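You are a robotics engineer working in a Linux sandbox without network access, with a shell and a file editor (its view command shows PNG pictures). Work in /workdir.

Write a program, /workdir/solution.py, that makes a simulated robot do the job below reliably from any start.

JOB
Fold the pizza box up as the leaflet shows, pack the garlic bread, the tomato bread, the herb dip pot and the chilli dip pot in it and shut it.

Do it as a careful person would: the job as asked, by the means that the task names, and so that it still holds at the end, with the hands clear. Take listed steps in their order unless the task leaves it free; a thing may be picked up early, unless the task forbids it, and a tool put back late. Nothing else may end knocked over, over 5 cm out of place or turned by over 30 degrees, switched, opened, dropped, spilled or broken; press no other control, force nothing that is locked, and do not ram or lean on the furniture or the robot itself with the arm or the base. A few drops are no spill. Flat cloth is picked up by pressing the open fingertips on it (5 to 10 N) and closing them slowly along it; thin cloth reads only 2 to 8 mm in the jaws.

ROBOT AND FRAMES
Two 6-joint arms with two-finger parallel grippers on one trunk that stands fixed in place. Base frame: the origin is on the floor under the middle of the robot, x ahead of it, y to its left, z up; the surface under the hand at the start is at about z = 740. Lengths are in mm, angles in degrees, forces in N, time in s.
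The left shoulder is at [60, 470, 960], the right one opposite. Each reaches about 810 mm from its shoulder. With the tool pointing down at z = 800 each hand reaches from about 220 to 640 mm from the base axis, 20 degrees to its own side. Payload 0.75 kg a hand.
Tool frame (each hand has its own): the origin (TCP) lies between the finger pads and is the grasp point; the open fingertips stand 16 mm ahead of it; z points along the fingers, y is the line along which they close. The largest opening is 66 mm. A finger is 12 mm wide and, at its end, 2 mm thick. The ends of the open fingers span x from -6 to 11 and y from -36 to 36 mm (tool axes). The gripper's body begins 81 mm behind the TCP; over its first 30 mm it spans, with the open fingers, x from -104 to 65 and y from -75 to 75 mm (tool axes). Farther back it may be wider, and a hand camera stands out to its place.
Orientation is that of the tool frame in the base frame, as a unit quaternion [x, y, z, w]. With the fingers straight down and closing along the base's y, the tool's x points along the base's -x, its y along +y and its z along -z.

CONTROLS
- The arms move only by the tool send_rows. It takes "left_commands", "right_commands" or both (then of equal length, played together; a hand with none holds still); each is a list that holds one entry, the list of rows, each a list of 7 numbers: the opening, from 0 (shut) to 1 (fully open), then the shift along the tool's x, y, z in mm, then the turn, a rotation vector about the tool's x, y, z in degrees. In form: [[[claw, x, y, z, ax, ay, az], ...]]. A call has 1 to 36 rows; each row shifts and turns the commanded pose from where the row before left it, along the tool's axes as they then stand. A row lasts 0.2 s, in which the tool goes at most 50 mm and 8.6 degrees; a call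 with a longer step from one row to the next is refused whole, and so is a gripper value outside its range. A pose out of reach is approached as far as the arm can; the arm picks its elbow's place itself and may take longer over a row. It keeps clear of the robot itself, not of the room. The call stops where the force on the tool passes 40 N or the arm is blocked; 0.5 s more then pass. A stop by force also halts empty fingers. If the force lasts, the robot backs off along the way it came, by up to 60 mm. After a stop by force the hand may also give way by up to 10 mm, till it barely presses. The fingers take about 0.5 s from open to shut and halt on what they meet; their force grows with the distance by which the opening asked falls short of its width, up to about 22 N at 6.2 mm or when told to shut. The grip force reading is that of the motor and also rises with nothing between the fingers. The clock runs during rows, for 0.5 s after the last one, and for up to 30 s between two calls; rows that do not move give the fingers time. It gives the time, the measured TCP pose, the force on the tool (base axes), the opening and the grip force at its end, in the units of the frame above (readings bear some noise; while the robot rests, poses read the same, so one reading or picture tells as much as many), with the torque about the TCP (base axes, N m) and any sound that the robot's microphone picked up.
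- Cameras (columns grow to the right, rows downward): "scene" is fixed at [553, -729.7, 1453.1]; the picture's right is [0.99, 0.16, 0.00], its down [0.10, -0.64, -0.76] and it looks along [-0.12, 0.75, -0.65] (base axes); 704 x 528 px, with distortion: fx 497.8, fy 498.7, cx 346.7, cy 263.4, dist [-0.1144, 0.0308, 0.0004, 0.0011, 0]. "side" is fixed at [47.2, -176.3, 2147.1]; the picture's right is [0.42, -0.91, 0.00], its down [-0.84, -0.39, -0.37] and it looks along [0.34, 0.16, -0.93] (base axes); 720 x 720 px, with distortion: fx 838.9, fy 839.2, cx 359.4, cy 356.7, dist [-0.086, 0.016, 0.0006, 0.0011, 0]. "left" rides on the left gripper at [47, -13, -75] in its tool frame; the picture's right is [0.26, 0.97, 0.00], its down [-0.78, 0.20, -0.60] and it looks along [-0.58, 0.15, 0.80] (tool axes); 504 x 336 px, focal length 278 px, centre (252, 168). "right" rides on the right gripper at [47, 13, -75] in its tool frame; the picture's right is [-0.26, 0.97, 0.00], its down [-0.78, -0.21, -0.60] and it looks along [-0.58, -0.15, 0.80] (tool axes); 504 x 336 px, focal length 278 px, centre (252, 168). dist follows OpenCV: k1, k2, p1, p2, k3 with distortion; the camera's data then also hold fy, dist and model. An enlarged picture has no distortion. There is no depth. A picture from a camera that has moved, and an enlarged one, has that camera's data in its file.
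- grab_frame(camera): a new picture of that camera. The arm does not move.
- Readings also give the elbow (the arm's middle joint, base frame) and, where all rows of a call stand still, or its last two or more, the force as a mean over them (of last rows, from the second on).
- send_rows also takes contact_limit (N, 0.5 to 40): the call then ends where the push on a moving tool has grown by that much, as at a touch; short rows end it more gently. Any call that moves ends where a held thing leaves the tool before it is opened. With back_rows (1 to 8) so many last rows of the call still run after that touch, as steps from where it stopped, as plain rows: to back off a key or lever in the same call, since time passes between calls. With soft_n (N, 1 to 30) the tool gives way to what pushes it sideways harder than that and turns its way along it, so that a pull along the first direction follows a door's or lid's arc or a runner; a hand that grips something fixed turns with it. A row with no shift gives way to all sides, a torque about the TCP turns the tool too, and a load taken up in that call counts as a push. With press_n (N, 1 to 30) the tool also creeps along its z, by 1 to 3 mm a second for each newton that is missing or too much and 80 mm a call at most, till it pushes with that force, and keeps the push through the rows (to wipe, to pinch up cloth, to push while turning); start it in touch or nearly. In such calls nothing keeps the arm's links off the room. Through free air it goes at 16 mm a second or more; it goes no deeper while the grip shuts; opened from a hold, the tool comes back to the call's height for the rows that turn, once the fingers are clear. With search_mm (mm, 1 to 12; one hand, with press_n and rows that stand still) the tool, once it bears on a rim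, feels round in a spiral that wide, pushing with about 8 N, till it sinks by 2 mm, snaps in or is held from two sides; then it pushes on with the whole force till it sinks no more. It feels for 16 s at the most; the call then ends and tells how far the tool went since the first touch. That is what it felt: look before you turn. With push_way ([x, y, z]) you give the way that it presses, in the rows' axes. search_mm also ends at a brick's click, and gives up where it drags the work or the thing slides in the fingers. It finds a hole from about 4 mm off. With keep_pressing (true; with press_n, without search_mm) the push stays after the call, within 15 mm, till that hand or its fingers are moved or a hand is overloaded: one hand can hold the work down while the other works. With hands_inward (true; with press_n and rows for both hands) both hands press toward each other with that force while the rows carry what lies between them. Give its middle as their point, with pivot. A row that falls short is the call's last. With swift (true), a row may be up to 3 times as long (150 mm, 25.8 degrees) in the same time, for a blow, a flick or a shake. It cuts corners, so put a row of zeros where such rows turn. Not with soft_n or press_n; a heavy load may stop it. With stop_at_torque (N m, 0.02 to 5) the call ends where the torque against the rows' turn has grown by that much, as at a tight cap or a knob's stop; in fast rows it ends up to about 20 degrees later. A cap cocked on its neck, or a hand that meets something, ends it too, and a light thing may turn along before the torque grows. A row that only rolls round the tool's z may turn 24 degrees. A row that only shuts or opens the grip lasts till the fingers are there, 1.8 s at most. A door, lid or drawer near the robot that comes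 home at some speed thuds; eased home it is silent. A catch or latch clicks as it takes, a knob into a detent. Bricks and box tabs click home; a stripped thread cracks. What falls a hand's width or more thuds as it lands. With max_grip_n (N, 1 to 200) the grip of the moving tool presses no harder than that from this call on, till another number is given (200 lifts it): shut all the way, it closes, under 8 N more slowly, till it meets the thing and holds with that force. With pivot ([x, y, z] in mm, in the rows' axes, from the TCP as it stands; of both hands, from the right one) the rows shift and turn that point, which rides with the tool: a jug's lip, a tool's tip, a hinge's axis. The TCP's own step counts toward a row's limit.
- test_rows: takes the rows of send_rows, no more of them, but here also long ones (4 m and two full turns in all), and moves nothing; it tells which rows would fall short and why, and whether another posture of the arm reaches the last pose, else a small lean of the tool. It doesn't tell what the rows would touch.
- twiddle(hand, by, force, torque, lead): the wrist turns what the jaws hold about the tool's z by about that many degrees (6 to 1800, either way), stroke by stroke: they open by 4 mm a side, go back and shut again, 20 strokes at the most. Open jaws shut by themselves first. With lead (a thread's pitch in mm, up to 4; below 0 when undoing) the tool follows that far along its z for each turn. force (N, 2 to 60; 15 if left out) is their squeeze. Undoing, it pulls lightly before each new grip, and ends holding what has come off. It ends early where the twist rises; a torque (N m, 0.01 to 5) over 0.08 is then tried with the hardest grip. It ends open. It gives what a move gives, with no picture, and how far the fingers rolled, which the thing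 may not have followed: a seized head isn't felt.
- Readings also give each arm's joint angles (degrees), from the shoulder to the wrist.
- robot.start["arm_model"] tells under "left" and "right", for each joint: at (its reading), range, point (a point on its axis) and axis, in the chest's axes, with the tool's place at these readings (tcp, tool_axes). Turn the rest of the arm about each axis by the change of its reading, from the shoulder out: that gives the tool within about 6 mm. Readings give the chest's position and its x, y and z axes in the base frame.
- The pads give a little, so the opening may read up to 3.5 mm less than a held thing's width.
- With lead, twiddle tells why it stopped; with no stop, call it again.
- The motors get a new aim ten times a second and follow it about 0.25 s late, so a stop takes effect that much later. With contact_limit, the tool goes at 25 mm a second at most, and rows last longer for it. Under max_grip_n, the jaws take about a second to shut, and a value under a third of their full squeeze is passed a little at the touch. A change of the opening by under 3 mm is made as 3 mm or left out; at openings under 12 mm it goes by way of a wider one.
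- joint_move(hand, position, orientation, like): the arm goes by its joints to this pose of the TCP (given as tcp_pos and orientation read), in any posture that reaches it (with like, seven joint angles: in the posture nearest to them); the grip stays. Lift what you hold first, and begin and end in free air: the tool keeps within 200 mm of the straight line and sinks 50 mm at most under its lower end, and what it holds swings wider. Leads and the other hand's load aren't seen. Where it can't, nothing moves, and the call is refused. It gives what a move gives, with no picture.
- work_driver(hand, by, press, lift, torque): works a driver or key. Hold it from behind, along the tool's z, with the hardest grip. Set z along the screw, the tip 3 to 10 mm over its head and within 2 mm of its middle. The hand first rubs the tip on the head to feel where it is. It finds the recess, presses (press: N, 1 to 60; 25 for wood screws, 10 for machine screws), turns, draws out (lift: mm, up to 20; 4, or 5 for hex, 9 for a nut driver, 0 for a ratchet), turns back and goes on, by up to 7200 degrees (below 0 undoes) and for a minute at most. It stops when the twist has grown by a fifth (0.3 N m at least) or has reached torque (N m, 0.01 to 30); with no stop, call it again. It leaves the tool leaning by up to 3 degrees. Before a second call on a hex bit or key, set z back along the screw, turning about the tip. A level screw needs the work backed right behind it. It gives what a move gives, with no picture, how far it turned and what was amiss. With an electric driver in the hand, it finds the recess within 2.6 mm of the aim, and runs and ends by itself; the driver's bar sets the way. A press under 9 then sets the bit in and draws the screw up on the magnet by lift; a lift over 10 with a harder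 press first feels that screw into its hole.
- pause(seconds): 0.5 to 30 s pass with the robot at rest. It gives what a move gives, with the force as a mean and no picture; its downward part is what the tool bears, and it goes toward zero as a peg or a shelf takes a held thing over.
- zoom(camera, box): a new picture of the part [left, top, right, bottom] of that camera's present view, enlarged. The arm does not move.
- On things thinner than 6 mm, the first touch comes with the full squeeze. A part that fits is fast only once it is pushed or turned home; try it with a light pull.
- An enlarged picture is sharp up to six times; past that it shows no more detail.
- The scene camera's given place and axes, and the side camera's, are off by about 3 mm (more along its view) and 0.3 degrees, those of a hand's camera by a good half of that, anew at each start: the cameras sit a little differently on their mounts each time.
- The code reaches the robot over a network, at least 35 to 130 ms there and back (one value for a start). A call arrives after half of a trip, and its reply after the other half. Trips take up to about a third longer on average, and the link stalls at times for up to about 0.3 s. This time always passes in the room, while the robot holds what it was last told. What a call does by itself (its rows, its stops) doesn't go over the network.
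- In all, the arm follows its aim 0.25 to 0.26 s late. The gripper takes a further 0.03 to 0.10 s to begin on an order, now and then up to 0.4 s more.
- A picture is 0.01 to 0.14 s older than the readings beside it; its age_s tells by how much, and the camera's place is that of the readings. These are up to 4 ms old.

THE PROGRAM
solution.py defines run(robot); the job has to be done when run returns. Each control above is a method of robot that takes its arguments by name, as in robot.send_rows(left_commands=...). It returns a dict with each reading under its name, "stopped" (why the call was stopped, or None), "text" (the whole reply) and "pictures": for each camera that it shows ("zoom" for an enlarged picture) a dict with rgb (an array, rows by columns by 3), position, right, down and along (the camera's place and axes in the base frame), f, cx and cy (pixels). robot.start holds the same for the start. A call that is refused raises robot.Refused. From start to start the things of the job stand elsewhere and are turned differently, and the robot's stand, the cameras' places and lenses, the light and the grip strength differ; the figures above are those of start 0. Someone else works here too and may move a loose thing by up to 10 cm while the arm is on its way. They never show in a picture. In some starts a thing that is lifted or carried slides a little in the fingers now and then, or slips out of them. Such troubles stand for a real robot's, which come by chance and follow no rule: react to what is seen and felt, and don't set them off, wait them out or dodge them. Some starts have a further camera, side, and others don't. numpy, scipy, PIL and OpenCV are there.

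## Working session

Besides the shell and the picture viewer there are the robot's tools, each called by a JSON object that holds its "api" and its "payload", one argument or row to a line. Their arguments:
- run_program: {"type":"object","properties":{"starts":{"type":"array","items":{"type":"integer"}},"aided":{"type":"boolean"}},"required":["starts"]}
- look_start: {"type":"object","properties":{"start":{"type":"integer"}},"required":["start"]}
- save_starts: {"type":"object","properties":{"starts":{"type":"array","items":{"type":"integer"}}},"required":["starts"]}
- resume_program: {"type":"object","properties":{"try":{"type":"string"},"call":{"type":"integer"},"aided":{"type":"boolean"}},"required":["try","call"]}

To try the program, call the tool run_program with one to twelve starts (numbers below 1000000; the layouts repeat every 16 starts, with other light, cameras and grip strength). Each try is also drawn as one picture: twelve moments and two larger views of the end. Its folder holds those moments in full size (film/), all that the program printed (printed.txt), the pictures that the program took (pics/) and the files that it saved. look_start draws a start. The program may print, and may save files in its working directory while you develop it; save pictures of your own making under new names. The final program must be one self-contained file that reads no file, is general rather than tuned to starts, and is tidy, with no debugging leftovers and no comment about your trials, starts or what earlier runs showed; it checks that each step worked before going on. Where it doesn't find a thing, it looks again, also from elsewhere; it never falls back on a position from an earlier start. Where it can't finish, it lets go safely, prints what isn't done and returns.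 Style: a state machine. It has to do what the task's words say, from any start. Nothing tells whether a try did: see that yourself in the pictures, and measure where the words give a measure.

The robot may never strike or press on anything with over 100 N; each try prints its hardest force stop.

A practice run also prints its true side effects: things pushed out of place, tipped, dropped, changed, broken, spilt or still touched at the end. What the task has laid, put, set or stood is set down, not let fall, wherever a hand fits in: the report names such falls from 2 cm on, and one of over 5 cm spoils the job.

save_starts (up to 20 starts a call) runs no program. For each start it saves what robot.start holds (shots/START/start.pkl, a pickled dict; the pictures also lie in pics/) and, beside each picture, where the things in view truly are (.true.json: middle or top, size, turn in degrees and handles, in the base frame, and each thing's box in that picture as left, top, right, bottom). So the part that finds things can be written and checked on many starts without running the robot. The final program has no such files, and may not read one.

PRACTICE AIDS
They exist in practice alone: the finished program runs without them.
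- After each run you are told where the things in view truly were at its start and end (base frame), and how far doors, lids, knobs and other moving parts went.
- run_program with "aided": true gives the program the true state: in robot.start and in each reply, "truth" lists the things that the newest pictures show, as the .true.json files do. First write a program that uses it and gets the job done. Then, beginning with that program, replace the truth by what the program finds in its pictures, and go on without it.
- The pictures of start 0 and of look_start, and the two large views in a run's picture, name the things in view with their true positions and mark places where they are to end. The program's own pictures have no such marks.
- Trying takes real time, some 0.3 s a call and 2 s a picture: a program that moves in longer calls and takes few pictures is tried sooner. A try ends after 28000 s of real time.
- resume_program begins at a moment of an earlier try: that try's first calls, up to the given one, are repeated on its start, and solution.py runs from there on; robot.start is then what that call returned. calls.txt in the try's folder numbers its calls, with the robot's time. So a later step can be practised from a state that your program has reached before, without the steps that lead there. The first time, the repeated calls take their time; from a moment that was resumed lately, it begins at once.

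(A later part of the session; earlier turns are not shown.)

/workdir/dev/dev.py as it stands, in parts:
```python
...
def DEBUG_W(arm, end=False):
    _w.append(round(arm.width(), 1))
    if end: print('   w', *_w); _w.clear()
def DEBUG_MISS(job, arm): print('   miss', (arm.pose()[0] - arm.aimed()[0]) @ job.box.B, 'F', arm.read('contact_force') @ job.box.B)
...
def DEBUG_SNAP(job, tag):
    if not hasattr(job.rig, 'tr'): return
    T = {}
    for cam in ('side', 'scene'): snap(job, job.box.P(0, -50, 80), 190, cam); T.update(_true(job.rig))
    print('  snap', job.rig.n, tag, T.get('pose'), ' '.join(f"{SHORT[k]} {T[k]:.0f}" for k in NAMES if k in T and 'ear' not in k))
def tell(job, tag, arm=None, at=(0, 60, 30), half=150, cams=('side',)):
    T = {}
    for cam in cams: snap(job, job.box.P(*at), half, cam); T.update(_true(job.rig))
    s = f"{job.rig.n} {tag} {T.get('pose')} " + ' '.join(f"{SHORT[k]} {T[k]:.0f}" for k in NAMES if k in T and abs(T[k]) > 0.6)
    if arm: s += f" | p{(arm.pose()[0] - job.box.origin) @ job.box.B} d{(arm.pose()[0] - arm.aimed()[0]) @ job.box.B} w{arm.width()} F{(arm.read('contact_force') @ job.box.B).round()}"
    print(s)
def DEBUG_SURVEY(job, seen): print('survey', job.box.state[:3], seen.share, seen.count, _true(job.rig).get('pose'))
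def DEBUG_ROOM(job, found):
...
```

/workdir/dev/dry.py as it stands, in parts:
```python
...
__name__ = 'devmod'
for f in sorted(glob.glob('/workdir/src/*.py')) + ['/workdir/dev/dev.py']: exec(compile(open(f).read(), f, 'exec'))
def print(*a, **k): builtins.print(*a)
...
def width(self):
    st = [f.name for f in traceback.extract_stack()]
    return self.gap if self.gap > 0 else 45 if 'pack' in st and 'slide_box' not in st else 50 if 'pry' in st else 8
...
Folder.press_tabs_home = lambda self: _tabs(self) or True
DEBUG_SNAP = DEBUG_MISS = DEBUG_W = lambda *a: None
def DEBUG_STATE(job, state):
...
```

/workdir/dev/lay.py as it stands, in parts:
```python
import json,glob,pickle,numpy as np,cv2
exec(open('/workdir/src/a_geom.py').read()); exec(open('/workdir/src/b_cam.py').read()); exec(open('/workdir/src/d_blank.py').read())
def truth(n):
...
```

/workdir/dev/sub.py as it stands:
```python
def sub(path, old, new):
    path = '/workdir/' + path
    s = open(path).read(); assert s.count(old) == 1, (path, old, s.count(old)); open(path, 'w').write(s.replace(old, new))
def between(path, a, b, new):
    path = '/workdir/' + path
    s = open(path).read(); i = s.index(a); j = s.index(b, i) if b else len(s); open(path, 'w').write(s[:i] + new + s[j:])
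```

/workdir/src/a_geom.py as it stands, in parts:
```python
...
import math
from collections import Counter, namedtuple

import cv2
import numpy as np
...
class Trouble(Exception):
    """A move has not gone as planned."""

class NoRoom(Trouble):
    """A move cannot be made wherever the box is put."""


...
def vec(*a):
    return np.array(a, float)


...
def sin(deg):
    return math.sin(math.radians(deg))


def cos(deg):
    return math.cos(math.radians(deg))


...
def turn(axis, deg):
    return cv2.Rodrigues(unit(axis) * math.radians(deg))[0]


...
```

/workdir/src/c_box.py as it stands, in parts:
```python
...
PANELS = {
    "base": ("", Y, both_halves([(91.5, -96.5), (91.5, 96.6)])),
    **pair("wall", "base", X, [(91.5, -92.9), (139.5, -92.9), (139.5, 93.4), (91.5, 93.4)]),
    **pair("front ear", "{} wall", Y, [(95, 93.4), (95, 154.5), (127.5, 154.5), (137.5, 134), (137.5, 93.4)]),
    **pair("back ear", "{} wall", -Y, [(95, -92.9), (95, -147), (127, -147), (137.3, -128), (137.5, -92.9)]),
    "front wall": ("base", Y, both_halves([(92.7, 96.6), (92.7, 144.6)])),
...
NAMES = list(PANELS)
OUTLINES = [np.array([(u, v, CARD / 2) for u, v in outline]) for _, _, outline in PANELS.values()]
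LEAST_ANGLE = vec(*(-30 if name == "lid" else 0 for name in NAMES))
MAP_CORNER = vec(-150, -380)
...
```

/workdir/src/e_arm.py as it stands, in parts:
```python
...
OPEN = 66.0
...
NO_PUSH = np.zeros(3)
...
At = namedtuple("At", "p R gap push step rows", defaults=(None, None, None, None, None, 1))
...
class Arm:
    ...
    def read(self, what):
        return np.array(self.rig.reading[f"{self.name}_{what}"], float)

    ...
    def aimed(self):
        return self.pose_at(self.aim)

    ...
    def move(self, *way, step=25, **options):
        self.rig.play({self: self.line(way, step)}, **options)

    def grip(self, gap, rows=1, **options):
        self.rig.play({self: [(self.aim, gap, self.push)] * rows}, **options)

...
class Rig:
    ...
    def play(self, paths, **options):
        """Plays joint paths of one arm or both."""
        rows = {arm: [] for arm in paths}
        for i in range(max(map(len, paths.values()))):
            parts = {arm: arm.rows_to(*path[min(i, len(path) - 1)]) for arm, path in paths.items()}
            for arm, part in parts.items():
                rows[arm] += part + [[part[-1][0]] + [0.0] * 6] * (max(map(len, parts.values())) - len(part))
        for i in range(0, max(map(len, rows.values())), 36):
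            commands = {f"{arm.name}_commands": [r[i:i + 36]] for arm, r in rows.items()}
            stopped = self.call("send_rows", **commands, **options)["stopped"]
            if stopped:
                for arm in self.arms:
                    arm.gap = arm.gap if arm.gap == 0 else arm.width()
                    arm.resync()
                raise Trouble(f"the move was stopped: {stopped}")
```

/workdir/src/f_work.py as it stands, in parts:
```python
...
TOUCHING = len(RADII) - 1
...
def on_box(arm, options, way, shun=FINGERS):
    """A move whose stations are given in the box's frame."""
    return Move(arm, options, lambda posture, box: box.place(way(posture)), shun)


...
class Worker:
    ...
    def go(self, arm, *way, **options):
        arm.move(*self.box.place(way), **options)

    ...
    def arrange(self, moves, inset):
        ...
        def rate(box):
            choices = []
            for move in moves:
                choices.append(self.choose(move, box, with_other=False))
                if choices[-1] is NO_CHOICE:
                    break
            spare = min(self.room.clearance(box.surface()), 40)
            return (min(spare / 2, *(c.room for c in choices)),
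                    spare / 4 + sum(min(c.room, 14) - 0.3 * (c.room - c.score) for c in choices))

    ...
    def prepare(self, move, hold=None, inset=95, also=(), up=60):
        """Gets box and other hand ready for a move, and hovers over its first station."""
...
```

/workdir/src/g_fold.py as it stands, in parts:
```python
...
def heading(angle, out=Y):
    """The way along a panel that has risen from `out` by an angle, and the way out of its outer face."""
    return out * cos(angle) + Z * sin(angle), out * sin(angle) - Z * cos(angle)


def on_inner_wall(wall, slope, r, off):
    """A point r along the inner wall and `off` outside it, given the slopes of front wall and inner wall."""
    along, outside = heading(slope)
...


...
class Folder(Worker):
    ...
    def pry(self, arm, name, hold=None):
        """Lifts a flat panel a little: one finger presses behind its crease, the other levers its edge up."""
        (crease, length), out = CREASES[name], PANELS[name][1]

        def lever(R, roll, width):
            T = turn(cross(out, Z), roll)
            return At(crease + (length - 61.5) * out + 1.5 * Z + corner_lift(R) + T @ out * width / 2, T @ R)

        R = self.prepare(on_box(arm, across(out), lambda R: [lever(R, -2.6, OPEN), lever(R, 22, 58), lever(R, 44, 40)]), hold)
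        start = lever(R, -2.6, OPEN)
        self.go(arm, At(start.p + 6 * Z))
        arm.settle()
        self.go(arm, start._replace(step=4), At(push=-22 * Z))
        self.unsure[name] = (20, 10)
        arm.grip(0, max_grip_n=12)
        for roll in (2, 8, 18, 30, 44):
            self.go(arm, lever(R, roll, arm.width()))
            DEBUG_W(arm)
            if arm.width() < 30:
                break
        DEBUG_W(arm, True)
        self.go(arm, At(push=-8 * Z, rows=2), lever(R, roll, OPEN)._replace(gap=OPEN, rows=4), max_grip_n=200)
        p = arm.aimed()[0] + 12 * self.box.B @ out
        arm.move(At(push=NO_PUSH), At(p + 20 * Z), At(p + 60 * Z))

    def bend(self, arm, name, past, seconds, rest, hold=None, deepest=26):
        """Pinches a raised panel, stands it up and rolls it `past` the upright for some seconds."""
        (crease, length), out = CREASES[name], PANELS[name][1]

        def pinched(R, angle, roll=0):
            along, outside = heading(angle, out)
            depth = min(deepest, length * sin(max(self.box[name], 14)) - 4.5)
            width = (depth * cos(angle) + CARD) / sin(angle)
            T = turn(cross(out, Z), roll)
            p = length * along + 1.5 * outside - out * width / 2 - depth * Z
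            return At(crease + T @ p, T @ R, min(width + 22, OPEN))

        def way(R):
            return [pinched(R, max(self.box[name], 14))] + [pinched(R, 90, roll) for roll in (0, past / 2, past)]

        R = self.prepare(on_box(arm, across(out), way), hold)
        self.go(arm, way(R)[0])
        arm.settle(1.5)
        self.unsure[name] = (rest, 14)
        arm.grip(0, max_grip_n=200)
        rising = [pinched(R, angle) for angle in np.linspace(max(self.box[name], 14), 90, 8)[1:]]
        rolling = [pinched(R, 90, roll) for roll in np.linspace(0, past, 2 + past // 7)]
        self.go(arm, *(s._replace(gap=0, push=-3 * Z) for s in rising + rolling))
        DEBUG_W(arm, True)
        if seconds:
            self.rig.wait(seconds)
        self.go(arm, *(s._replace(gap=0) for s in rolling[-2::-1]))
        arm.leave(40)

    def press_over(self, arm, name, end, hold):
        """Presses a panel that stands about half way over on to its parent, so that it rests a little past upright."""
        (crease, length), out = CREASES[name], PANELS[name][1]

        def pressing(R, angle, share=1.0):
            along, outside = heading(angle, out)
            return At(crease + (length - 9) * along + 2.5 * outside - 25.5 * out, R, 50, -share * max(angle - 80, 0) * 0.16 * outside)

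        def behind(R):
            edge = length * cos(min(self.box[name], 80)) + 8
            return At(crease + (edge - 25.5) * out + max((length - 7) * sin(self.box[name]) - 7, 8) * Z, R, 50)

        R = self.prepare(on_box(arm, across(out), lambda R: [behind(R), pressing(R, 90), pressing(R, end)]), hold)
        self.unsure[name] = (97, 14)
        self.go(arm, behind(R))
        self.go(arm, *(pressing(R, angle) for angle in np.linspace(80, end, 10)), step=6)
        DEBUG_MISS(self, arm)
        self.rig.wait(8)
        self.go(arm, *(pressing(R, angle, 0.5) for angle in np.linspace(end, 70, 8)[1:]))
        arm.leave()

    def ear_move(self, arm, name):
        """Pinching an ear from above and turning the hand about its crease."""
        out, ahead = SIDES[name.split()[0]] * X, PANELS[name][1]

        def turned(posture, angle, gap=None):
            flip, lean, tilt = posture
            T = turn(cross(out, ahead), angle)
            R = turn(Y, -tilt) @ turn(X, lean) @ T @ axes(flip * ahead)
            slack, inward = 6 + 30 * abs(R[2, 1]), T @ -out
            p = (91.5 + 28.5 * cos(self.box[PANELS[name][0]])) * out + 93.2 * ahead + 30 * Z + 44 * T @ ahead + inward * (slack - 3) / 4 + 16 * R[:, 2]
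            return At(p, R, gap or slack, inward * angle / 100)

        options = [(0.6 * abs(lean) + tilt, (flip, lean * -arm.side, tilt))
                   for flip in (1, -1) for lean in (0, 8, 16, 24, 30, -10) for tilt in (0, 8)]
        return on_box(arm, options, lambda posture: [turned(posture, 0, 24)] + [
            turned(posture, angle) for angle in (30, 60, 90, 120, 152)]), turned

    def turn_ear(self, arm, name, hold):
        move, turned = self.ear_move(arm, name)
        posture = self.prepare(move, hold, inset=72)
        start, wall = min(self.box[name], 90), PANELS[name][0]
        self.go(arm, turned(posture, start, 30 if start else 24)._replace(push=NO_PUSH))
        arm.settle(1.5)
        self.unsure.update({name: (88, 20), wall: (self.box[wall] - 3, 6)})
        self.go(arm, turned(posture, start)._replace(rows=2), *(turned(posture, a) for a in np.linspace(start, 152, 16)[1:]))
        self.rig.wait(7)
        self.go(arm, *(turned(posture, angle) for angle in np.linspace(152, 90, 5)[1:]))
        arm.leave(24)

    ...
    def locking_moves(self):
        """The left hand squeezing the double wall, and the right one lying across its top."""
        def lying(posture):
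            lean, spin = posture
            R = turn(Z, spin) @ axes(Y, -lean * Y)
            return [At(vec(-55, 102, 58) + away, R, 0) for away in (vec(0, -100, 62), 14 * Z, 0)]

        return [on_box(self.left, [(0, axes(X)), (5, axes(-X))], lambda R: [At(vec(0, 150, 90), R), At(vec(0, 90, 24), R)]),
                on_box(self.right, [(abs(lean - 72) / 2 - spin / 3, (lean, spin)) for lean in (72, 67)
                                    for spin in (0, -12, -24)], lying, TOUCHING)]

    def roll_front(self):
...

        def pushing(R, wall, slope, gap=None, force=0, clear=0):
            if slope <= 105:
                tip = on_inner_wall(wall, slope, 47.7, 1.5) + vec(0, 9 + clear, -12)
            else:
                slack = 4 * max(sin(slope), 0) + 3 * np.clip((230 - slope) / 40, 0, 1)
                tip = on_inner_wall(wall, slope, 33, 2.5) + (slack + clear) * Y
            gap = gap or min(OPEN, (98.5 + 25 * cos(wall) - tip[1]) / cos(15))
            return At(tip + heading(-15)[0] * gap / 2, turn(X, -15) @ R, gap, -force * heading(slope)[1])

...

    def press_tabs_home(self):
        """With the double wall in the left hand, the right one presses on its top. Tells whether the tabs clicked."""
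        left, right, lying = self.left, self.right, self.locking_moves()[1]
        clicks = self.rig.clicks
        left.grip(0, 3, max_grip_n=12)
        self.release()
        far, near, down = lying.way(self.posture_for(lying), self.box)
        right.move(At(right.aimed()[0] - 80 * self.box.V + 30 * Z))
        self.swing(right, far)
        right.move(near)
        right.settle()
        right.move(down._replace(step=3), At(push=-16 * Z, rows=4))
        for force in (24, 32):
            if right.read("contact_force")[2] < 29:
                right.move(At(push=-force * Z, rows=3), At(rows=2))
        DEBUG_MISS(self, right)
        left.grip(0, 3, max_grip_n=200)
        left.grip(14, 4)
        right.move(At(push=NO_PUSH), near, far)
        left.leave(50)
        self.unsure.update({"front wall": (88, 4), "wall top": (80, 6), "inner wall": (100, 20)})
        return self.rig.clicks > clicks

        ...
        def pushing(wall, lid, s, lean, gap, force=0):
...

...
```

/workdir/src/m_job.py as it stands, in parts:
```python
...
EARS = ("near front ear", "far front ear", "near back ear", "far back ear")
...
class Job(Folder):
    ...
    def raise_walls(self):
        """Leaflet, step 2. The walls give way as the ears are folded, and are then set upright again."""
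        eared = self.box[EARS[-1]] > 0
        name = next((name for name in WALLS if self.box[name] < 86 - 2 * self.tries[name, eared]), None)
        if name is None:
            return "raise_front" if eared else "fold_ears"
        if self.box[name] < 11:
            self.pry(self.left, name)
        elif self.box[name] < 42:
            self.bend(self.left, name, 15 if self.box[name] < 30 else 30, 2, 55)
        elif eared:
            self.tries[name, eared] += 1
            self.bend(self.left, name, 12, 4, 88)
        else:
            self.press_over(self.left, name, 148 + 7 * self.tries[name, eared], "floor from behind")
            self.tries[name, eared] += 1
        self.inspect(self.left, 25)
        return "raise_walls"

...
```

```bash
cd /workdir; python3 - <<'EOF'
exec(open('/workdir/dev/sub.py').read())
sub('src/c_box.py', 'vec(*(-30 if name == "lid" else 0 for name in NAMES))', 'vec(*(-33 if name == "lid" or "ear" in name else 0 for name in NAMES))')
sub('src/a_geom.py', 'class NoRoom(Trouble):', 'class Stopped(Trouble):\n    """The robot has cut a move short."""\n\n\nclass NoRoom(Trouble):')
sub('src/a_geom.py', 'from collections import Counter, namedtuple\n', 'from collections import Counter, namedtuple\nfrom contextlib import suppress\n')
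sub('src/e_arm.py', 'raise Trouble(f"the move was stopped: {stopped}")', 'raise Stopped(stopped)')
between('src/g_fold.py', "        arm.grip(0, max_grip_n=12)\n", "    def bend(", '''        roll = 0
        with suppress(Stopped):
            arm.grip(0, max_grip_n=12)
            for roll in (2, 8, 18, 30, 44):
                self.go(arm, lever(R, roll, arm.width()))
                DEBUG_W(arm)
                if arm.width() < 30:
                    break
        DEBUG_W(arm, True)
        arm.gap = arm.width() + 2
        self.go(arm, lever(R, roll, OPEN)._replace(gap=OPEN, push=-5 * Z, rows=5), max_grip_n=200)
        p = arm.aimed()[0] + 12 * self.box.B @ out
        arm.move(At(push=NO_PUSH), At(p + 20 * Z), At(p + 60 * Z))

''')
sub('src/g_fold.py', "        self.unsure[name] = (97, 14)\n", "        self.unsure[name] = (0.66 * end - 10, 12)\n")
sub('src/m_job.py', '''            self.press_over(self.left, name, 148 + 7 * self.tries[name, eared], "floor from behind")
''', '''            self.press_over(self.left, name, 152 + 6 * self.tries[name, eared], "floor from behind")
            self.unsure.update({ear: (-14, 8) for ear in EARS if PANELS[ear][0] == name})
''')
sub('src/m_job.py', "eared = self.box[EARS[-1]] > 0", "eared = self.box[EARS[-1]] > 45")
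sub('src/g_fold.py', "turned(posture, start, 30 if start else 24)", "turned(posture, start, 30)")
sub('src/g_fold.py', "[turned(posture, 0, 24)]", "[turned(posture, min(self.box[name], 0), 30)]")
sub('src/f_work.py', "return (min(spare / 2, *(c.room for c in choices)),", "return (min(spare / 2, *(min(c.room, c.score / 2 + 2) for c in choices)),")
between('src/g_fold.py', "        def pushing(R, wall, slope, gap=None, force=0, clear=0):", "    def press_tabs_home", '''        def pushing(R, wall, slope, gap=None, force=0, tilt=15, clear=0):
            if slope <= 105:
                tip = on_inner_wall(wall, slope, 47.7, 1.5) + vec(0, 9 + clear, -12)
            else:
                slack = 4 * max(sin(slope), 0) + 3 * np.clip((230 - slope) / 40, 0, 1)
                tip = on_inner_wall(wall, slope, 38, 2.5) + (slack + clear) * Y
            gap = gap or min(OPEN, (101 - tip[1]) / cos(tilt))
            return At(tip + heading(-tilt)[0] * gap / 2, turn(X, -tilt) @ R, gap, -force * heading(slope)[1])

        def way(R):
            wall = self.box["front wall"]
            slope = min(wall + self.box["wall top"] + self.box["inner wall"], 180)
            stages = [(65, 85, 50, 1), (75, 105, 50, 1), (84, 120, 60, 2), (87, 135, 66, 2), (88, 150, 66, 2),
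                      (88, 165, 66, 3), (88, 180, 66, 4), (88, 195, 56, 4), (88, 210, None, 5), (88, 225, None, 5, 8),
                      (89, 240, None, 5, 0)]
            return [pushing(R, wall, slope, 50 if slope < 105 else OPEN, clear=clear) for clear in (10, 0)] + [
                pushing(R, *stage) for stage in stages if stage[1] > slope + 3]

        R = self.prepare(on_box(arm, squeezing.options, way, TOUCHING), "floor from behind", 80, [lying], 50)
        self.unsure.update({"front wall": (80, 15), "wall top": (50, 25), "inner wall": (50, 25)})
        self.go(arm, way(R)[0])
        self.go(arm, *way(R)[1:], step=6)
        DEBUG_TELL(self, "rolled", arm)
        self.go(arm, At(vec(0, 92, 16), R, 0, NO_PUSH, rows=6), At(rows=3))
        DEBUG_TELL(self, "squeezed", arm)
        if not 4 < arm.width() < 13:
            raise Trouble("the inner wall has not gone in")

''')
sub('src/g_fold.py', "At(vec(0, 90, 24), R)]),", "At(vec(0, 90, 16), R)]),")
sub('src/g_fold.py', "        DEBUG_MISS(self, right)\n        left.grip(0, 3, max_grip_n=200)\n        left.grip(14, 4)\n", "        DEBUG_TELL(self, 'pressed', right)\n        left.grip(0, 3, max_grip_n=200)\n        left.grip(14, 4)\n        DEBUG_TELL(self, 'opened', right)\n")
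sub('dev/dev.py', "def DEBUG_SURVEY", "def DEBUG_TELL(job, *a, **k):\n    if hasattr(job.rig, 'tr'): tell(job, *a, **k)\ndef DEBUG_SURVEY")
sub('dev/dry.py', "DEBUG_SNAP = DEBUG_MISS", "DEBUG_TELL = DEBUG_SNAP = DEBUG_MISS")
EOF
python3 dev/dry.py 071_start6 60 raise_lid | grep -v ==; ./build.sh dev "DEV.update(until='pack', max_trouble=0)"
```

```text
slide [483.8  86.2 -24.7] to [424.  95.   0.]
   posture left 11 5
   posture left 8 0
slide [424.  95.   0.] to [401. 110.   0.]
   posture left 5 18
slide [401. 110.   0.] to [424. 110.   0.]
slide [424. 110.   0.] to [409.  50.   0.]
   posture right 6 4
HALT
```

```bash
cd /workdir && ls && wc -l src/*.py solution.py && cat build.sh
```

```text
__pycache__
backup
build.sh
dev
exp
old
pics
runs
shots
solution.py
src
start0
t1.py
t2.py
t3.py
t4.py
t5.py
t6.py
t7.py
t8.py
t9.py
   163 src/a_geom.py
    99 src/b_cam.py
   298 src/c_box.py
   137 src/d_room.py
   270 src/e_arm.py
   327 src/f_work.py
   362 src/g_fold.py
   303 src/m_job.py
  2073 solution.py
  4032 total
#!/bin/bash
# build.sh dev "DEV.update(...)" : dev build;  build.sh : final build
cd /workdir
if [ -n "$1" ]; then (cat src/*.py dev/dev.py; echo "$2") > solution.py; else cat src/*.py | grep -v 'DEBUG' > solution.py; fi
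python3 -m py_compile solution.py
```

```bash
cd /workdir && cat src/a_geom.py src/b_cam.py
```

```text
"""Folds a pizza box from its blank, packs two breads and two dip pots in it and shuts it."""
import math
from collections import Counter, namedtuple
from contextlib import suppress

import cv2
import numpy as np
from scipy.ndimage import distance_transform_edt, map_coordinates
from scipy.optimize import least_squares
from scipy.spatial.distance import cdist
from scipy.spatial.transform import Rotation

TABLE = 740.0
X, Y, Z = np.eye(3)
HANDS = ("left", "right")


class Trouble(Exception):
    """A move has not gone as planned."""


class Stopped(Trouble):
    """The robot has cut a move short."""


class NoRoom(Trouble):
    """A move cannot be made wherever the box is put."""


# ------------------------------------------------------------------ geometry

def vec(*a):
    return np.array(a, float)


def unit(v):
    v = np.asarray(v, float)
    return v / np.linalg.norm(v)


def sin(deg):
    return math.sin(math.radians(deg))


def cos(deg):
    return math.cos(math.radians(deg))


def cross(a, b):
    return vec(a[1] * b[2] - a[2] * b[1], a[2] * b[0] - a[0] * b[2], a[0] * b[1] - a[1] * b[0])


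def turn(axis, deg):
    return cv2.Rodrigues(unit(axis) * math.radians(deg))[0]


def rotvec(R):
    return np.degrees(Rotation.from_matrix(R).as_rotvec())


def from_rotvec(w):
    return cv2.Rodrigues(np.radians(w))[0]


def rx(a):
    c, s = math.cos(a), math.sin(a)
    return np.array([[1, 0, 0], [0, c, -s], [0, s, c]])


def ry(a):
    c, s = math.cos(a), math.sin(a)
    return np.array([[c, 0, s], [0, 1, 0], [-s, 0, c]])


def rz(a):
    c, s = math.cos(a), math.sin(a)
    return np.array([[c, -s, 0], [s, c, 0], [0, 0, 1]])


def axes(housing, lean=None):
    """The tool's axes with the fingers down and its motor housing toward a level direction.

    With `lean`, the wrist leans toward that vector by as many degrees as it is long."""
    R = np.column_stack([-housing, cross(Z, housing), -Z])
    if lean is not None and np.any(lean):
        R = turn(cross(Z, lean), np.linalg.norm(lean)) @ R
    return R


def jacobian(f, x, step=0.01):
    r = f(x)
    return r, np.column_stack([(f(x + step * e) - r) / step for e in np.eye(len(x))])


# ---------------------------------------------------------------- kinematics

MIRROR = {"left": vec(-1, 1, 1, -1, 1, -1), "right": np.ones(6)}
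LOW = np.radians([-175, -104, 2, -175, -105, -175])
HIGH = np.radians([175, 70, 178, 175, 126, 175])
UPPER, FORE, HAND = vec(60, 0, 300), 300.0, 199.8
FLANGE = np.array([[0, 0, 1], [0, 1, 0], [-1, 0, 0.0]])
ERROR_SPREAD = np.r_[1.5, 0.7, 0.7, 4, 2, 4, 5, 5, 3, 4, 2, 2, 1, 1, 1, 2, 2, 2, 0.2, 0.2, 0.2]
STIFFNESS = vec(2.0, 4.6, 4.0, 1.65, 2.2, 0.5)
NO_ERROR = np.zeros(len(ERROR_SPREAD))


def links(shoulder, q, e=NO_ERROR):
    """Elbow, wrist, TCP, tool axes and joint axes of an arm whose build is off by e."""
    q = q + np.radians(e[:6])
    r1 = rz(q[0])
    r2 = r1 @ ry(q[1])
    r3 = r2 @ ry(q[2] - math.pi / 2)
    r4 = r3 @ rx(q[3])
    r5 = r4 @ ry(q[4])
    r6 = r5 @ rx(q[5])
    elbow = shoulder + e[6:9] + r1[:, 0] * e[9] + r2 @ UPPER + r2[:, 2] * e[10]
    wrist = elbow + r3[:, 0] * (FORE + e[11]) + r4 @ e[12:15]
    R = r6 @ FLANGE
    tcp = wrist + R[:, 2] * HAND + R @ e[15:18]
    if e is not NO_ERROR:
        R = R @ from_rotvec(e[18:])
    return elbow, wrist, tcp, R, np.array([Z, r2[:, 1], r3[:, 1], r4[:, 0], r5[:, 1], r6[:, 0]])


def forward(shoulder, q, e=NO_ERROR):
    return links(shoulder, q, e)[2:4]


def inverse(shoulder, p, R, like):
    """The joint angles of a pose with the wrist set as in `like`, or None if it is out of reach."""
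    w = p - HAND * R[:, 2] - shoulder
    out = math.hypot(w[0], w[1])
    d, upper, bend = math.hypot(out, w[2]), np.linalg.norm(UPPER), math.atan2(UPPER[0], UPPER[2])
    if not 100 < d < upper + FORE - 0.1:
        return None
    q1 = math.atan2(w[1], w[0])
    q2 = math.atan2(out, w[2]) - math.acos((upper**2 + d * d - FORE**2) / (2 * upper * d)) - bend
    q3 = math.pi - math.acos((upper**2 + FORE**2 - d * d) / (2 * upper * FORE)) + bend
    M = (rz(q1) @ ry(q2 + q3 - math.pi / 2)).T @ R @ FLANGE.T
    q = vec(q1, q2, q3, math.atan2(M[1, 0], -M[2, 0]), math.acos(max(-1, min(1, M[0, 0]))),
            math.atan2(M[0, 1], M[0, 2]))
    if like[4] < 0:
        q[3:] = q[3] - math.copysign(math.pi, q[3]), -q[4], q[5] + math.pi
    q[5] += 2 * math.pi * round((like[5] - q[5]) / (2 * math.pi))
    return q


def give_way(shoulder, q, force):
    """How far each joint's aim has to lie beyond it for the fingertips to push with a force."""
    elbow, wrist, tcp, R, axes = links(shoulder, q)
    levers = (tcp + 16 * R[:, 2] - np.array([shoulder, shoulder, elbow, wrist, wrist, wrist])) / 1000
    return np.radians((np.cross(levers, force) * axes).sum(1) / STIFFNESS)


def sag_and_friction(shoulder, q):
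    """How far each joint gives way to the arm's weight, and half of its dead band."""
    elbow, wrist, tcp, R, axes = links(shoulder, q)
    arms = np.array([elbow - shoulder, wrist - elbow, tcp - wrist, 100 * R[:, 0]]) / 1000
    give = np.array([[0, 0, 0, 0], [3.35, 2.05, 0.88, 0], [0, 1.58, 0.65, 0],
                     [0, 0, 2.47, -0.91], [0, 0, 1.85, -1.07], [0, 0, 0, 0]])
    sag = (np.cross(give @ arms, -Z) * axes).sum(1)
    return np.radians(sag), np.radians([0.26, 0.13 + 0.51 * abs(sag[1]), 0.45, 0.17, 0.15, 0.3])

# ------------------------------------------------------------------- cameras

class View:
    """A picture, what its colours tell, and the camera that took it."""

    def __init__(self, picture):
        self.rgb = np.asarray(picture["rgb"])
        self.p = np.array(picture["position"], float)
        self.R = np.column_stack([picture["right"], picture["down"], picture["along"]])
        self.f = vec(picture["f"], picture.get("fy", picture["f"]))
        self.c = vec(picture["cx"], picture["cy"])
        self.dist = np.array(picture["dist"], float) if "dist" in picture else None
        self.size = vec(*self.rgb.shape[1::-1])
        self.doubt = vec(1.5, 1.5, 1.5)
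        self.smooth = cv2.GaussianBlur(self.rgb.astype(np.float32), (0, 0), 0.7)
        bright = self.smooth.sum(-1)
        self.light = np.log(bright + 40)
        self.warm = self.smooth[..., 0] - self.smooth[..., 2]
        tint = self.warm / (bright + 60)
        robot = ((self.smooth.max(-1) < 75) & (np.abs(self.warm) < 16)).astype(np.uint8)
        self.hidden = cv2.dilate(cv2.erode(robot, np.ones((5, 5))), np.ones((11, 11)))
        self.card = np.clip((tint - 0.06) / 0.04, 0, 1)
        self.table = np.clip((-tint - 0.05) / 0.04, 0, 1) * (self.smooth[..., 2] > self.smooth[..., 1])
        evidence = (1.25 * self.card - 0.75 * self.table - 0.25) * (1 - self.hidden)
        self.evidence = cv2.resize(evidence.astype(np.float32), None, fx=0.5, fy=0.5, interpolation=cv2.INTER_AREA)

    def placed(self, p, R):
        other = object.__new__(View)
        other.__dict__.update(self.__dict__, p=p, R=R)
        return other

    def moved(self, x, about):
        """The view from a camera that is shifted by x[:3] and turned by x[3:] about a point."""
        R = from_rotvec(x[3:])
        return self.placed(about + R @ (self.p - about) + x[:3], R @ self.R)

    def depth(self, P):
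        return (P - self.p) @ self.R[:, 2]

    def project(self, P):
        d = (P - self.p) @ self.R
        a = d[..., :2] / np.maximum(d[..., 2:], 1e-3)
        if self.dist is not None:
            k1, k2, p1, p2, k3 = self.dist
            x, y = np.clip(a[..., 0], -1.5, 1.5), np.clip(a[..., 1], -1.5, 1.5)
            r = x * x + y * y
            s = 1 + k1 * r + k2 * r * r + k3 * r**3
            a = np.stack([x * s + 2 * p1 * x * y + p2 * (r + 2 * x * x),
                          y * s + p1 * (r + 2 * y * y) + 2 * p2 * x * y], -1)
        return self.c + self.f * a

    def normals(self, P, along, out):
        """Pixels of edge points, and the picture's unit vectors across the edge, to the side `out`."""
        q = self.project(P)
        n = (self.project(P + along) - q)[:, ::-1] * [1, -1]
        n /= np.maximum(np.linalg.norm(n, axis=1), 1e-9)[:, None]
        return q, n * np.where(((self.project(P + out) - q) * n).sum(1) < 0, -1, 1)[:, None]

    def mask(self, polygons, scale=1.0):
        """The pixels that some flat polygons cover."""
        mask = np.zeros((self.size[::-1] * scale).round().astype(int), np.uint8)
        for P in polygons:
            d = self.depth(P) - 20
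            if d.min() < 0:
                ahead = []
                for a, b, da, db in zip(P, np.roll(P, -1, 0), d, np.roll(d, -1)):
                    ahead += [a] * int(da > 0) + [a + (b - a) * da / (da - db + 1e-9)] * int(da * db < 0)
                P = np.array(ahead)
            if len(P):
                cv2.fillPoly(mask, [((self.project(P) * scale - 0.5) * 16).astype(np.int32)], 1, shift=4)
        return mask

    def from_above(self, image, corner, shape, mm, z):
        """An image as it lies on a level plane, zero where unseen. Index i runs along x, j along y."""
        i, j = np.indices(shape)
        q = self.project(np.stack([corner[0] + mm * i, corner[1] + mm * j, np.full(shape, z)], -1)) - 0.5
        return cv2.remap(image.astype(np.float32), np.clip(q, -9, 9999).astype(np.float32), None, cv2.INTER_LINEAR)


def sample(image, pixels, order=1, outside=np.nan):
    return map_coordinates(image, [pixels[..., 1] - 0.5, pixels[..., 0] - 0.5], order=order, cval=outside)


def falls(image, hidden, q, n, reach):
    """Offsets along the normals, and how steeply the image falls at each."""
    s = np.arange(-reach - 1.5, reach + 1.6, 0.5)
    line = q[:, None] + s[None, :, None] * n[:, None]
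    profile = sample(image, line)
    return s[2:-2], np.nan_to_num(profile[:, :-4] - profile[:, 4:]) * (sample(hidden, line[:, 2:-2], 0, 1) == 0)


def steepest(s, fall, least):
    """The offset of the steepest near fall along each normal, and which of them are clear edges."""
    k = np.clip(np.argmax(fall * np.exp(-(s / s[-1])**2 / 2), 1), 1, len(s) - 2)
    a, b, c = (fall[np.arange(len(k)), k + i] for i in (-1, 0, 1))
    offset = s[k] + 0.25 * np.clip((a - c) / np.minimum(a - 2 * b + c, -1e-6), -2, 2)
    return offset, (b > least) & (a > 0) & (c > 0)
```

```bash
cd /workdir && cat src/c_box.py
```

```text
# ------------------------------------------------------------------- the box

def both_halves(half):
    return half + [(-u, v) for u, v in reversed(half)]


def pair(name, parent, out, outline):
    """A panel on the far side of the box and its twin on the near side."""
    return {f"{side} {name}": (parent.format(side), vec(s * out[0], out[1], 0), [(s * u, v) for u, v in outline])
            for side, s in SIDES.items()}


SIDES = {"near": -1, "far": 1}
CARD = 3.0
# Each panel's parent, its way out from the crease, and its outline, which begins on that crease.
# Base and back wall both have their angle taken from the table, as the base can tip about their crease.
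# In the flat blank, u runs across it to the far side and v along it from the lid to the front wall.
PANELS = {
    "base": ("", Y, both_halves([(91.5, -96.5), (91.5, 96.6)])),
    **pair("wall", "base", X, [(91.5, -92.9), (139.5, -92.9), (139.5, 93.4), (91.5, 93.4)]),
    **pair("front ear", "{} wall", Y, [(95, 93.4), (95, 154.5), (127.5, 154.5), (137.5, 134), (137.5, 93.4)]),
    **pair("back ear", "{} wall", -Y, [(95, -92.9), (95, -147), (127, -147), (137.3, -128), (137.5, -92.9)]),
    "front wall": ("base", Y, both_halves([(92.7, 96.6), (92.7, 144.6)])),
    "wall top": ("front wall", Y, both_halves([(88.5, 144.6), (88.5, 151.5)])),
    "inner wall": ("wall top", Y, both_halves([(88.3, 151.5), (85.3, 198.7), (69, 198.7), (65, 201.7),
                                               (35.5, 201.7), (32, 198.7)])),
    "back wall": ("", -Y, both_halves([(91.4, -96.5), (91.4, -144.5)])),
    "lid": ("back wall", -Y, both_halves([(87.2, -144.5), (87.2, -327.5)])),
    **pair("wing", "lid", X, [(87.2, -150), (94, -151), (100, -154.5), (110, -164.5), (118.7, -177),
                              (127, -193.5), (127, -303.5), (87.2, -320)]),
    "flap": ("lid", -Y, both_halves([(82, -327.5), (70, -365.8)])),
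}
NAMES = list(PANELS)
OUTLINES = [np.array([(u, v, CARD / 2) for u, v in outline]) for _, _, outline in PANELS.values()]
LEAST_ANGLE = vec(*(-33 if name == "lid" or "ear" in name else 0 for name in NAMES))
MAP_CORNER = vec(-150, -380)


def study_panels():
    """Points along all outlines (panel, place, way along, way out), a map of the flat blank,
    and for each panel the creases that move it."""
    edges, flat = [], np.full((1200, 600), 255, np.uint8)
    moved_by = np.zeros((len(NAMES), len(NAMES)))
    for k, (outline, (parent, _, _)) in enumerate(zip(OUTLINES, PANELS.values())):
        cv2.fillPoly(flat, [np.round((outline[:, :2] - MAP_CORNER) * 2).astype(np.int32)], k)
        sense = np.sign(np.cross(outline, np.roll(outline, -1, 0))[:, 2].sum())
        for a, b in zip(outline, np.roll(outline, -1, 0)):
            length = np.linalg.norm(b - a)
            for t in (np.arange(length // 6) + 0.5) / max(length // 6, 1):
                edges.append((k, a + t * (b - a), unit(b - a), sense * cross(unit(b - a), Z)))
        if parent:
            moved_by[k] = moved_by[NAMES.index(parent)]
        moved_by[k, k] = 1
    return (*map(np.array, zip(*edges)), flat, moved_by)


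EDGE_PANEL, EDGE_PLACE, EDGE_ALONG, EDGE_OUT, FLAT_MAP, MOVED_BY = study_panels()
Edges = namedtuple("Edges", "index P q n outer")


class Box:
    """The box on the table: x and y of its base, its turn, and the angle of each crease."""

    def __init__(self, state):
        self.state = np.array(state, float)
        self.origin, self.yaw = vec(*self.state[:2], TABLE), self.state[2]
        self.B = rz(math.radians(self.yaw))
        self.U, self.V = self.B[:, 0], self.B[:, 1]
        self._frames = None

    @staticmethod
    def flat(x, y, yaw):
        return Box(np.r_[x, y, yaw, np.zeros(len(NAMES))])

    def __getitem__(self, name):
        return self.state[3 + NAMES.index(name)]

    def folded(self, angles):
        state = self.state.copy()
        for name, angle in angles.items():
            state[3 + NAMES.index(name)] = angle
        return Box(state)

    def at(self, x, y, yaw):
        return Box(np.r_[x, y, yaw, self.state[3:]])

    def place(self, stations):
        """Takes stations from the box's frame (u, v, height) into the room."""
        return [s._replace(p=None if s.p is None else self.origin + self.B @ s.p,
                           R=None if s.R is None else self.B @ s.R,
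                           push=None if s.push is None else self.B @ s.push) for s in stations]

    def P(self, u, v, z):
        return self.origin + self.B @ vec(u, v, z)

    def frames(self):
        """Each panel's turn and shift from the flat blank into the room."""
        if self._frames is None:
            frames = {"": (self.B, self.origin)}
            for (name, (parent, out, _)), outline, angle in zip(PANELS.items(), OUTLINES, self.state[3:]):
                R, t = frames[parent]
                folded = R @ turn(cross(out, Z), angle)
                frames[name] = folded, t + (R - folded) @ outline[0]
            self._frames = [np.array([frames[name][i] for name in NAMES]) for i in (0, 1)]
        return self._frames

    def polygons(self):
        return [outline @ R.T + t for outline, R, t in zip(OUTLINES, *self.frames())]

    def points(self):
        Rs, ts = self.frames()
        return np.einsum("nij,nj->ni", Rs[EDGE_PANEL], EDGE_PLACE) + ts[EDGE_PANEL]

    def surface(self):
        """The points of the outlines, and some across the lid."""
        P = self.points()
        lid = P[EDGE_PANEL == NAMES.index("lid")][::4]
        return np.concatenate([P[::2]] + [lid.mean(0) + k * (lid - lid.mean(0)) for k in (0.25, 0.62)])

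    def first_hit(self, eye, P):
        """Which panel each ray from the eye through P meets first (-1: none), and how far beyond P."""
        Rs, ts = self.frames()
        start, way = np.einsum("kij,ki->kj", Rs, eye - ts), (P - eye) @ Rs
        t = (CARD / 2 - start[:, 2:]) / (way[..., 2] + 1e-9)
        cell = np.clip((start[:, None, :2] + t[..., None] * way[..., :2] - MAP_CORNER) * 2 + 0.5, 0, [599, 1199])
        cell = cell.astype(int)
        t[(FLAT_MAP[cell[..., 1], cell[..., 0]] != np.arange(len(NAMES))[:, None]) | (t <= 0)] = np.inf
        nearest = t.min(0)
        return np.where(nearest < np.inf, t.argmin(0), -1), (nearest - 1) * np.linalg.norm(P - eye, axis=1)

    def edges(self, view):
        """The edge points that a view should show: outer ones with no card behind them, and inner ones."""
        (Rs, ts), P = self.frames(), self.points()
        q = view.project(P)
        index = np.flatnonzero(np.all((q > 3) & (q < view.size - 3), 1) & (view.depth(P) > 30))
        P, R = P[index], Rs[EDGE_PANEL[index]]
        along, out = (np.einsum("nij,nj->ni", R, way[index]) for way in (EDGE_ALONG, EDGE_OUT))
        across = np.cross(P - view.p, along)
        sideways = np.linalg.norm(across, axis=1)
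        across *= (np.sign((across * out).sum(1)) / (sideways + 1e-9))[:, None]
        behind, beyond = self.first_hit(view.p, P + across * (2 + view.depth(P) / view.f[0] * 1.5)[:, None])
        normal = Rs[behind][:, :, 2]
        slanted = np.abs((normal * R[:, :, 2]).sum(1)) < 0.8
        apart = np.abs(((P - ts[behind]) * normal).sum(1) - CARD / 2) > 4
        seen = (self.first_hit(view.p, P + 0.5 * out)[1] > -4) & (sideways > 0.25 * view.depth(P))
        seen &= (behind < 0) | (apart & (beyond > 0)) | (slanted & (beyond > -6))
        outer = behind < 0
        P = P + across * (outer * CARD / 2 * np.abs((across * R[:, :, 2]).sum(1)))[:, None]
        return Edges(index[seen], P[seen], *view.normals(P[seen], along[seen], across[seen]), outer[seen])

    def gradients(self, index, P, g):
        """How g . P changes with each number of the state, for points of the outlines."""
        Rs, ts = self.frames()
        creases = np.array([R @ outline[0] + t for outline, R, t in zip(OUTLINES, Rs, ts)])
        ways = np.array([R @ cross(PANELS[name][1], Z) for name, R in zip(NAMES, Rs)])
        swing = (np.cross(P, g) @ ways.T - g @ np.cross(ways, creases).T) * MOVED_BY[EDGE_PANEL[index]]
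        return np.c_[g[:, :2], np.radians(np.cross(P - self.origin, g)[:, 2]), np.radians(swing)]


# ------------------------------------------------- finding the box in pictures

Sighting = namedtuple("Sighting", "box spread share count")


def find_edges(view, edges, reach):
    """How far from where it is expected each edge lies in the picture, and which are found."""
    offset, found = steepest(*falls(view.warm, view.hidden, edges.q, edges.n, reach), 22)
    found &= np.nan_to_num(sample(view.card, edges.q + (offset[:, None] + 2.5) * edges.n), nan=1) < 0.5
    s, fall = falls(view.light, view.hidden, edges.q, edges.n, min(reach, 4))
    inner_offset, inner_found = steepest(s, np.abs(fall), 0.08)
    return np.where(edges.outer, offset, inner_offset), np.where(edges.outer, found, inner_found & (reach < 7))


def cover_score(views, box):
    """How much card, and how little table, the box would cover."""
    polygons = box.polygons()
    return sum(4 * view.evidence[view.mask(polygons, 0.5) > 0].sum() for view in views)


def edge_score(views, box):
    """How well the pictures show the edges that the box would have."""
    score = 0
    for view in views:
        edges = box.edges(view)
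        fall = np.abs(falls(view.light, view.hidden, edges.q, edges.n, 1.5)[1]).max(1)
        width = np.minimum(view.f[0] / view.depth(edges.P), 1.5) * (sample(view.hidden, edges.q, 0, 1) == 0)
        score += 25 * ((np.clip((fall - 0.04) / 0.1, 0, 1) - 0.4) * width).sum()
    return score


def climb(score, x, steps, first, last):
    """Pattern search for the highest score, with steps that shrink from `first` to `last` times."""
    best, size = score(x), first
    while size >= last:
        tried = [x + sign * size * step for step in steps for sign in (1, -1)]
        scores = [score(y) for y in tried]
        if max(scores) > best + 1e-6:
            best, x = max(scores), tried[np.argmax(scores)]
        else:
            size /= 2
    return x


def slide_to_fit(views, box, leeway):
    """Shifts and turns the box, by about `leeway` mm, to where it covers the most card."""
    def score(x):
        away = (x - box.state[:3]) * [1, 1, 3] / leeway
        return cover_score(views, box.at(*x)) - 40 * away @ away

    turns = [np.r_[box.U[:2] * v * 0.006, 0.35] for v in (0, -120, -250)]
    return box.at(*climb(score, box.state[:3], [X, Y, *turns], max(leeway / 2, 3), 1.5))


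def swing_to_fit(views, box, name, expected, spread):
    """Sets one crease to the angle that suits the pictures best."""
    tried = np.arange(LEAST_ANGLE[NAMES.index(name)], expected + 2.5 * spread + 1, 3.0)
    boxes = [box.folded({name: angle}) for angle in tried]
    scores = [cover_score(views, b) + edge_score(views, b) for b in boxes]
    return boxes[np.argmax(scores - 25 * np.minimum(((tried - expected) / spread)**2, 6))]


def fit_edges(views, box, prior, spread):
    """Fits the whole state, and a small shift of each camera, to the edges in the pictures."""
    size = len(prior)
    x = np.r_[box.state, np.zeros(3 * len(views))]
    mean = np.r_[prior, x[size:]]
    firmness = 1 / np.concatenate([spread] + [view.doubt for view in views])**2
    for reach in (7, 5, 4, 3, 2.5):
        box, rows, misses, trust, expected, good = Box(x[:size]), [], [], [], 0, 0
        for k, view in enumerate(views):
            mine = slice(size + 3 * k, size + 3 * k + 3)
            view = view.placed(view.p + x[mine], view.R)
            edges = box.edges(view)
            offset, found = find_edges(view, edges, reach)
            g = np.column_stack([((view.project(edges.P + e) - edges.q) * edges.n).sum(1) for e in (X, Y, Z)])
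            J = np.zeros((len(g), len(x)))
            J[:, :size], J[:, mine] = box.gradients(edges.index, edges.P, g), -g
            pixels = np.linalg.norm(g, axis=1)
            rows.append(J[found])
            misses.append(offset[found])
            trust.append(1 / (0.6 + (np.where(edges.outer, 1.0, 3.0) * pixels)**2)[found])
            clear = edges.outer & (sum(sample(view.hidden, edges.q + s * edges.n, 0, 1) for s in (-3, 3)) == 0)
            expected += clear.sum()
            good += (clear & found & (np.abs(offset) < 1.5 + 0.5 * pixels)).sum()
        J, miss, trust, step = np.concatenate(rows), np.concatenate(misses), np.concatenate(trust), 0 * x
        for _ in range(5):
            w = trust / (1 + (2.5 * (miss - J @ step) / reach)**2)**2
            information = J.T @ (J * w[:, None]) + np.diag(firmness)
            step = np.linalg.solve(information, J.T @ (w * miss) + firmness * (mean - x))
        x = x + step
    x[3:size] = np.maximum(x[3:size], LEAST_ANGLE)
    return Sighting(Box(x[:size]), np.sqrt(np.diag(np.linalg.inv(information)))[:size], good / max(expected, 1), good)


def track(views, box, leeway, changed):
    """Finds the box near where it was. `changed` gives creases with their likely angle and its spread."""
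    spread = np.r_[leeway, leeway, leeway / 3, np.where(box.state[3:] == 0, 0.01, 3.0)]
    for name, (_, doubt) in changed.items():
        spread[3 + NAMES.index(name)] = doubt
    guess = box = box.folded({name: angle for name, (angle, _) in changed.items()})
    if leeway > 3:
        box = slide_to_fit(views, box, leeway)
    for _ in range(min(len(changed), 2)):
        box = box.at(*fit_edges(views, box, np.r_[guess.state[:3], box.state[3:]], spread).box.state[:3])
        for name, (angle, doubt) in changed.items():
            box = swing_to_fit(views, box, name, angle, doubt)
    if changed:
        box = slide_to_fit(views, box, 3)
    seen = fit_edges(views, box, np.r_[guess.state[:3], box.state[3:]], spread)
    return seen._replace(box=Box(np.where(spread < 0.1, guess.state, seen.box.state)))


def search_near(views, box):
    """Tries the box as it is folded at all places and turns not too far from where it was."""
    tried = [box.state[:3] + (x, y, yaw) for x in range(-120, 121, 20) for y in range(-120, 121, 20)
             for yaw in range(-30, 31, 10)]
    return box.at(*max(tried, key=lambda x: cover_score(views, box.at(*x))))


def search_blank(views):
    """Tries the flat blank's shape all over the table."""
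    corner, shape, mm = vec(-100, -750), (280, 400), 4.0
    evidence = sum(view.from_above(view.card - view.table, corner, shape, mm, TABLE) for view in views)
    best = (-np.inf, None)
    for yaw in range(-180, 180, 3):
        inner = np.zeros((201, 201), np.uint8)
        for polygon in Box.flat(0, 0, yaw).polygons():
            cv2.fillPoly(inner, [np.round(polygon[:, 1::-1] / mm + 100).astype(np.int32)], 1)
        rim = cv2.dilate(inner, np.ones((13, 13))) - inner
        border = inner - cv2.erode(inner, np.ones((13, 13)))
        kernel = inner / inner.sum() + border / border.sum() - 1.5 * rim / rim.sum()
        score = cv2.filter2D(evidence, -1, kernel.astype(np.float32), borderType=cv2.BORDER_CONSTANT)
        at = np.unravel_index(np.argmax(score), shape)
        if score[at] > best[0]:
            best = (score[at], Box.flat(*(corner + mm * np.array(at)), yaw))
    return best[1]
```

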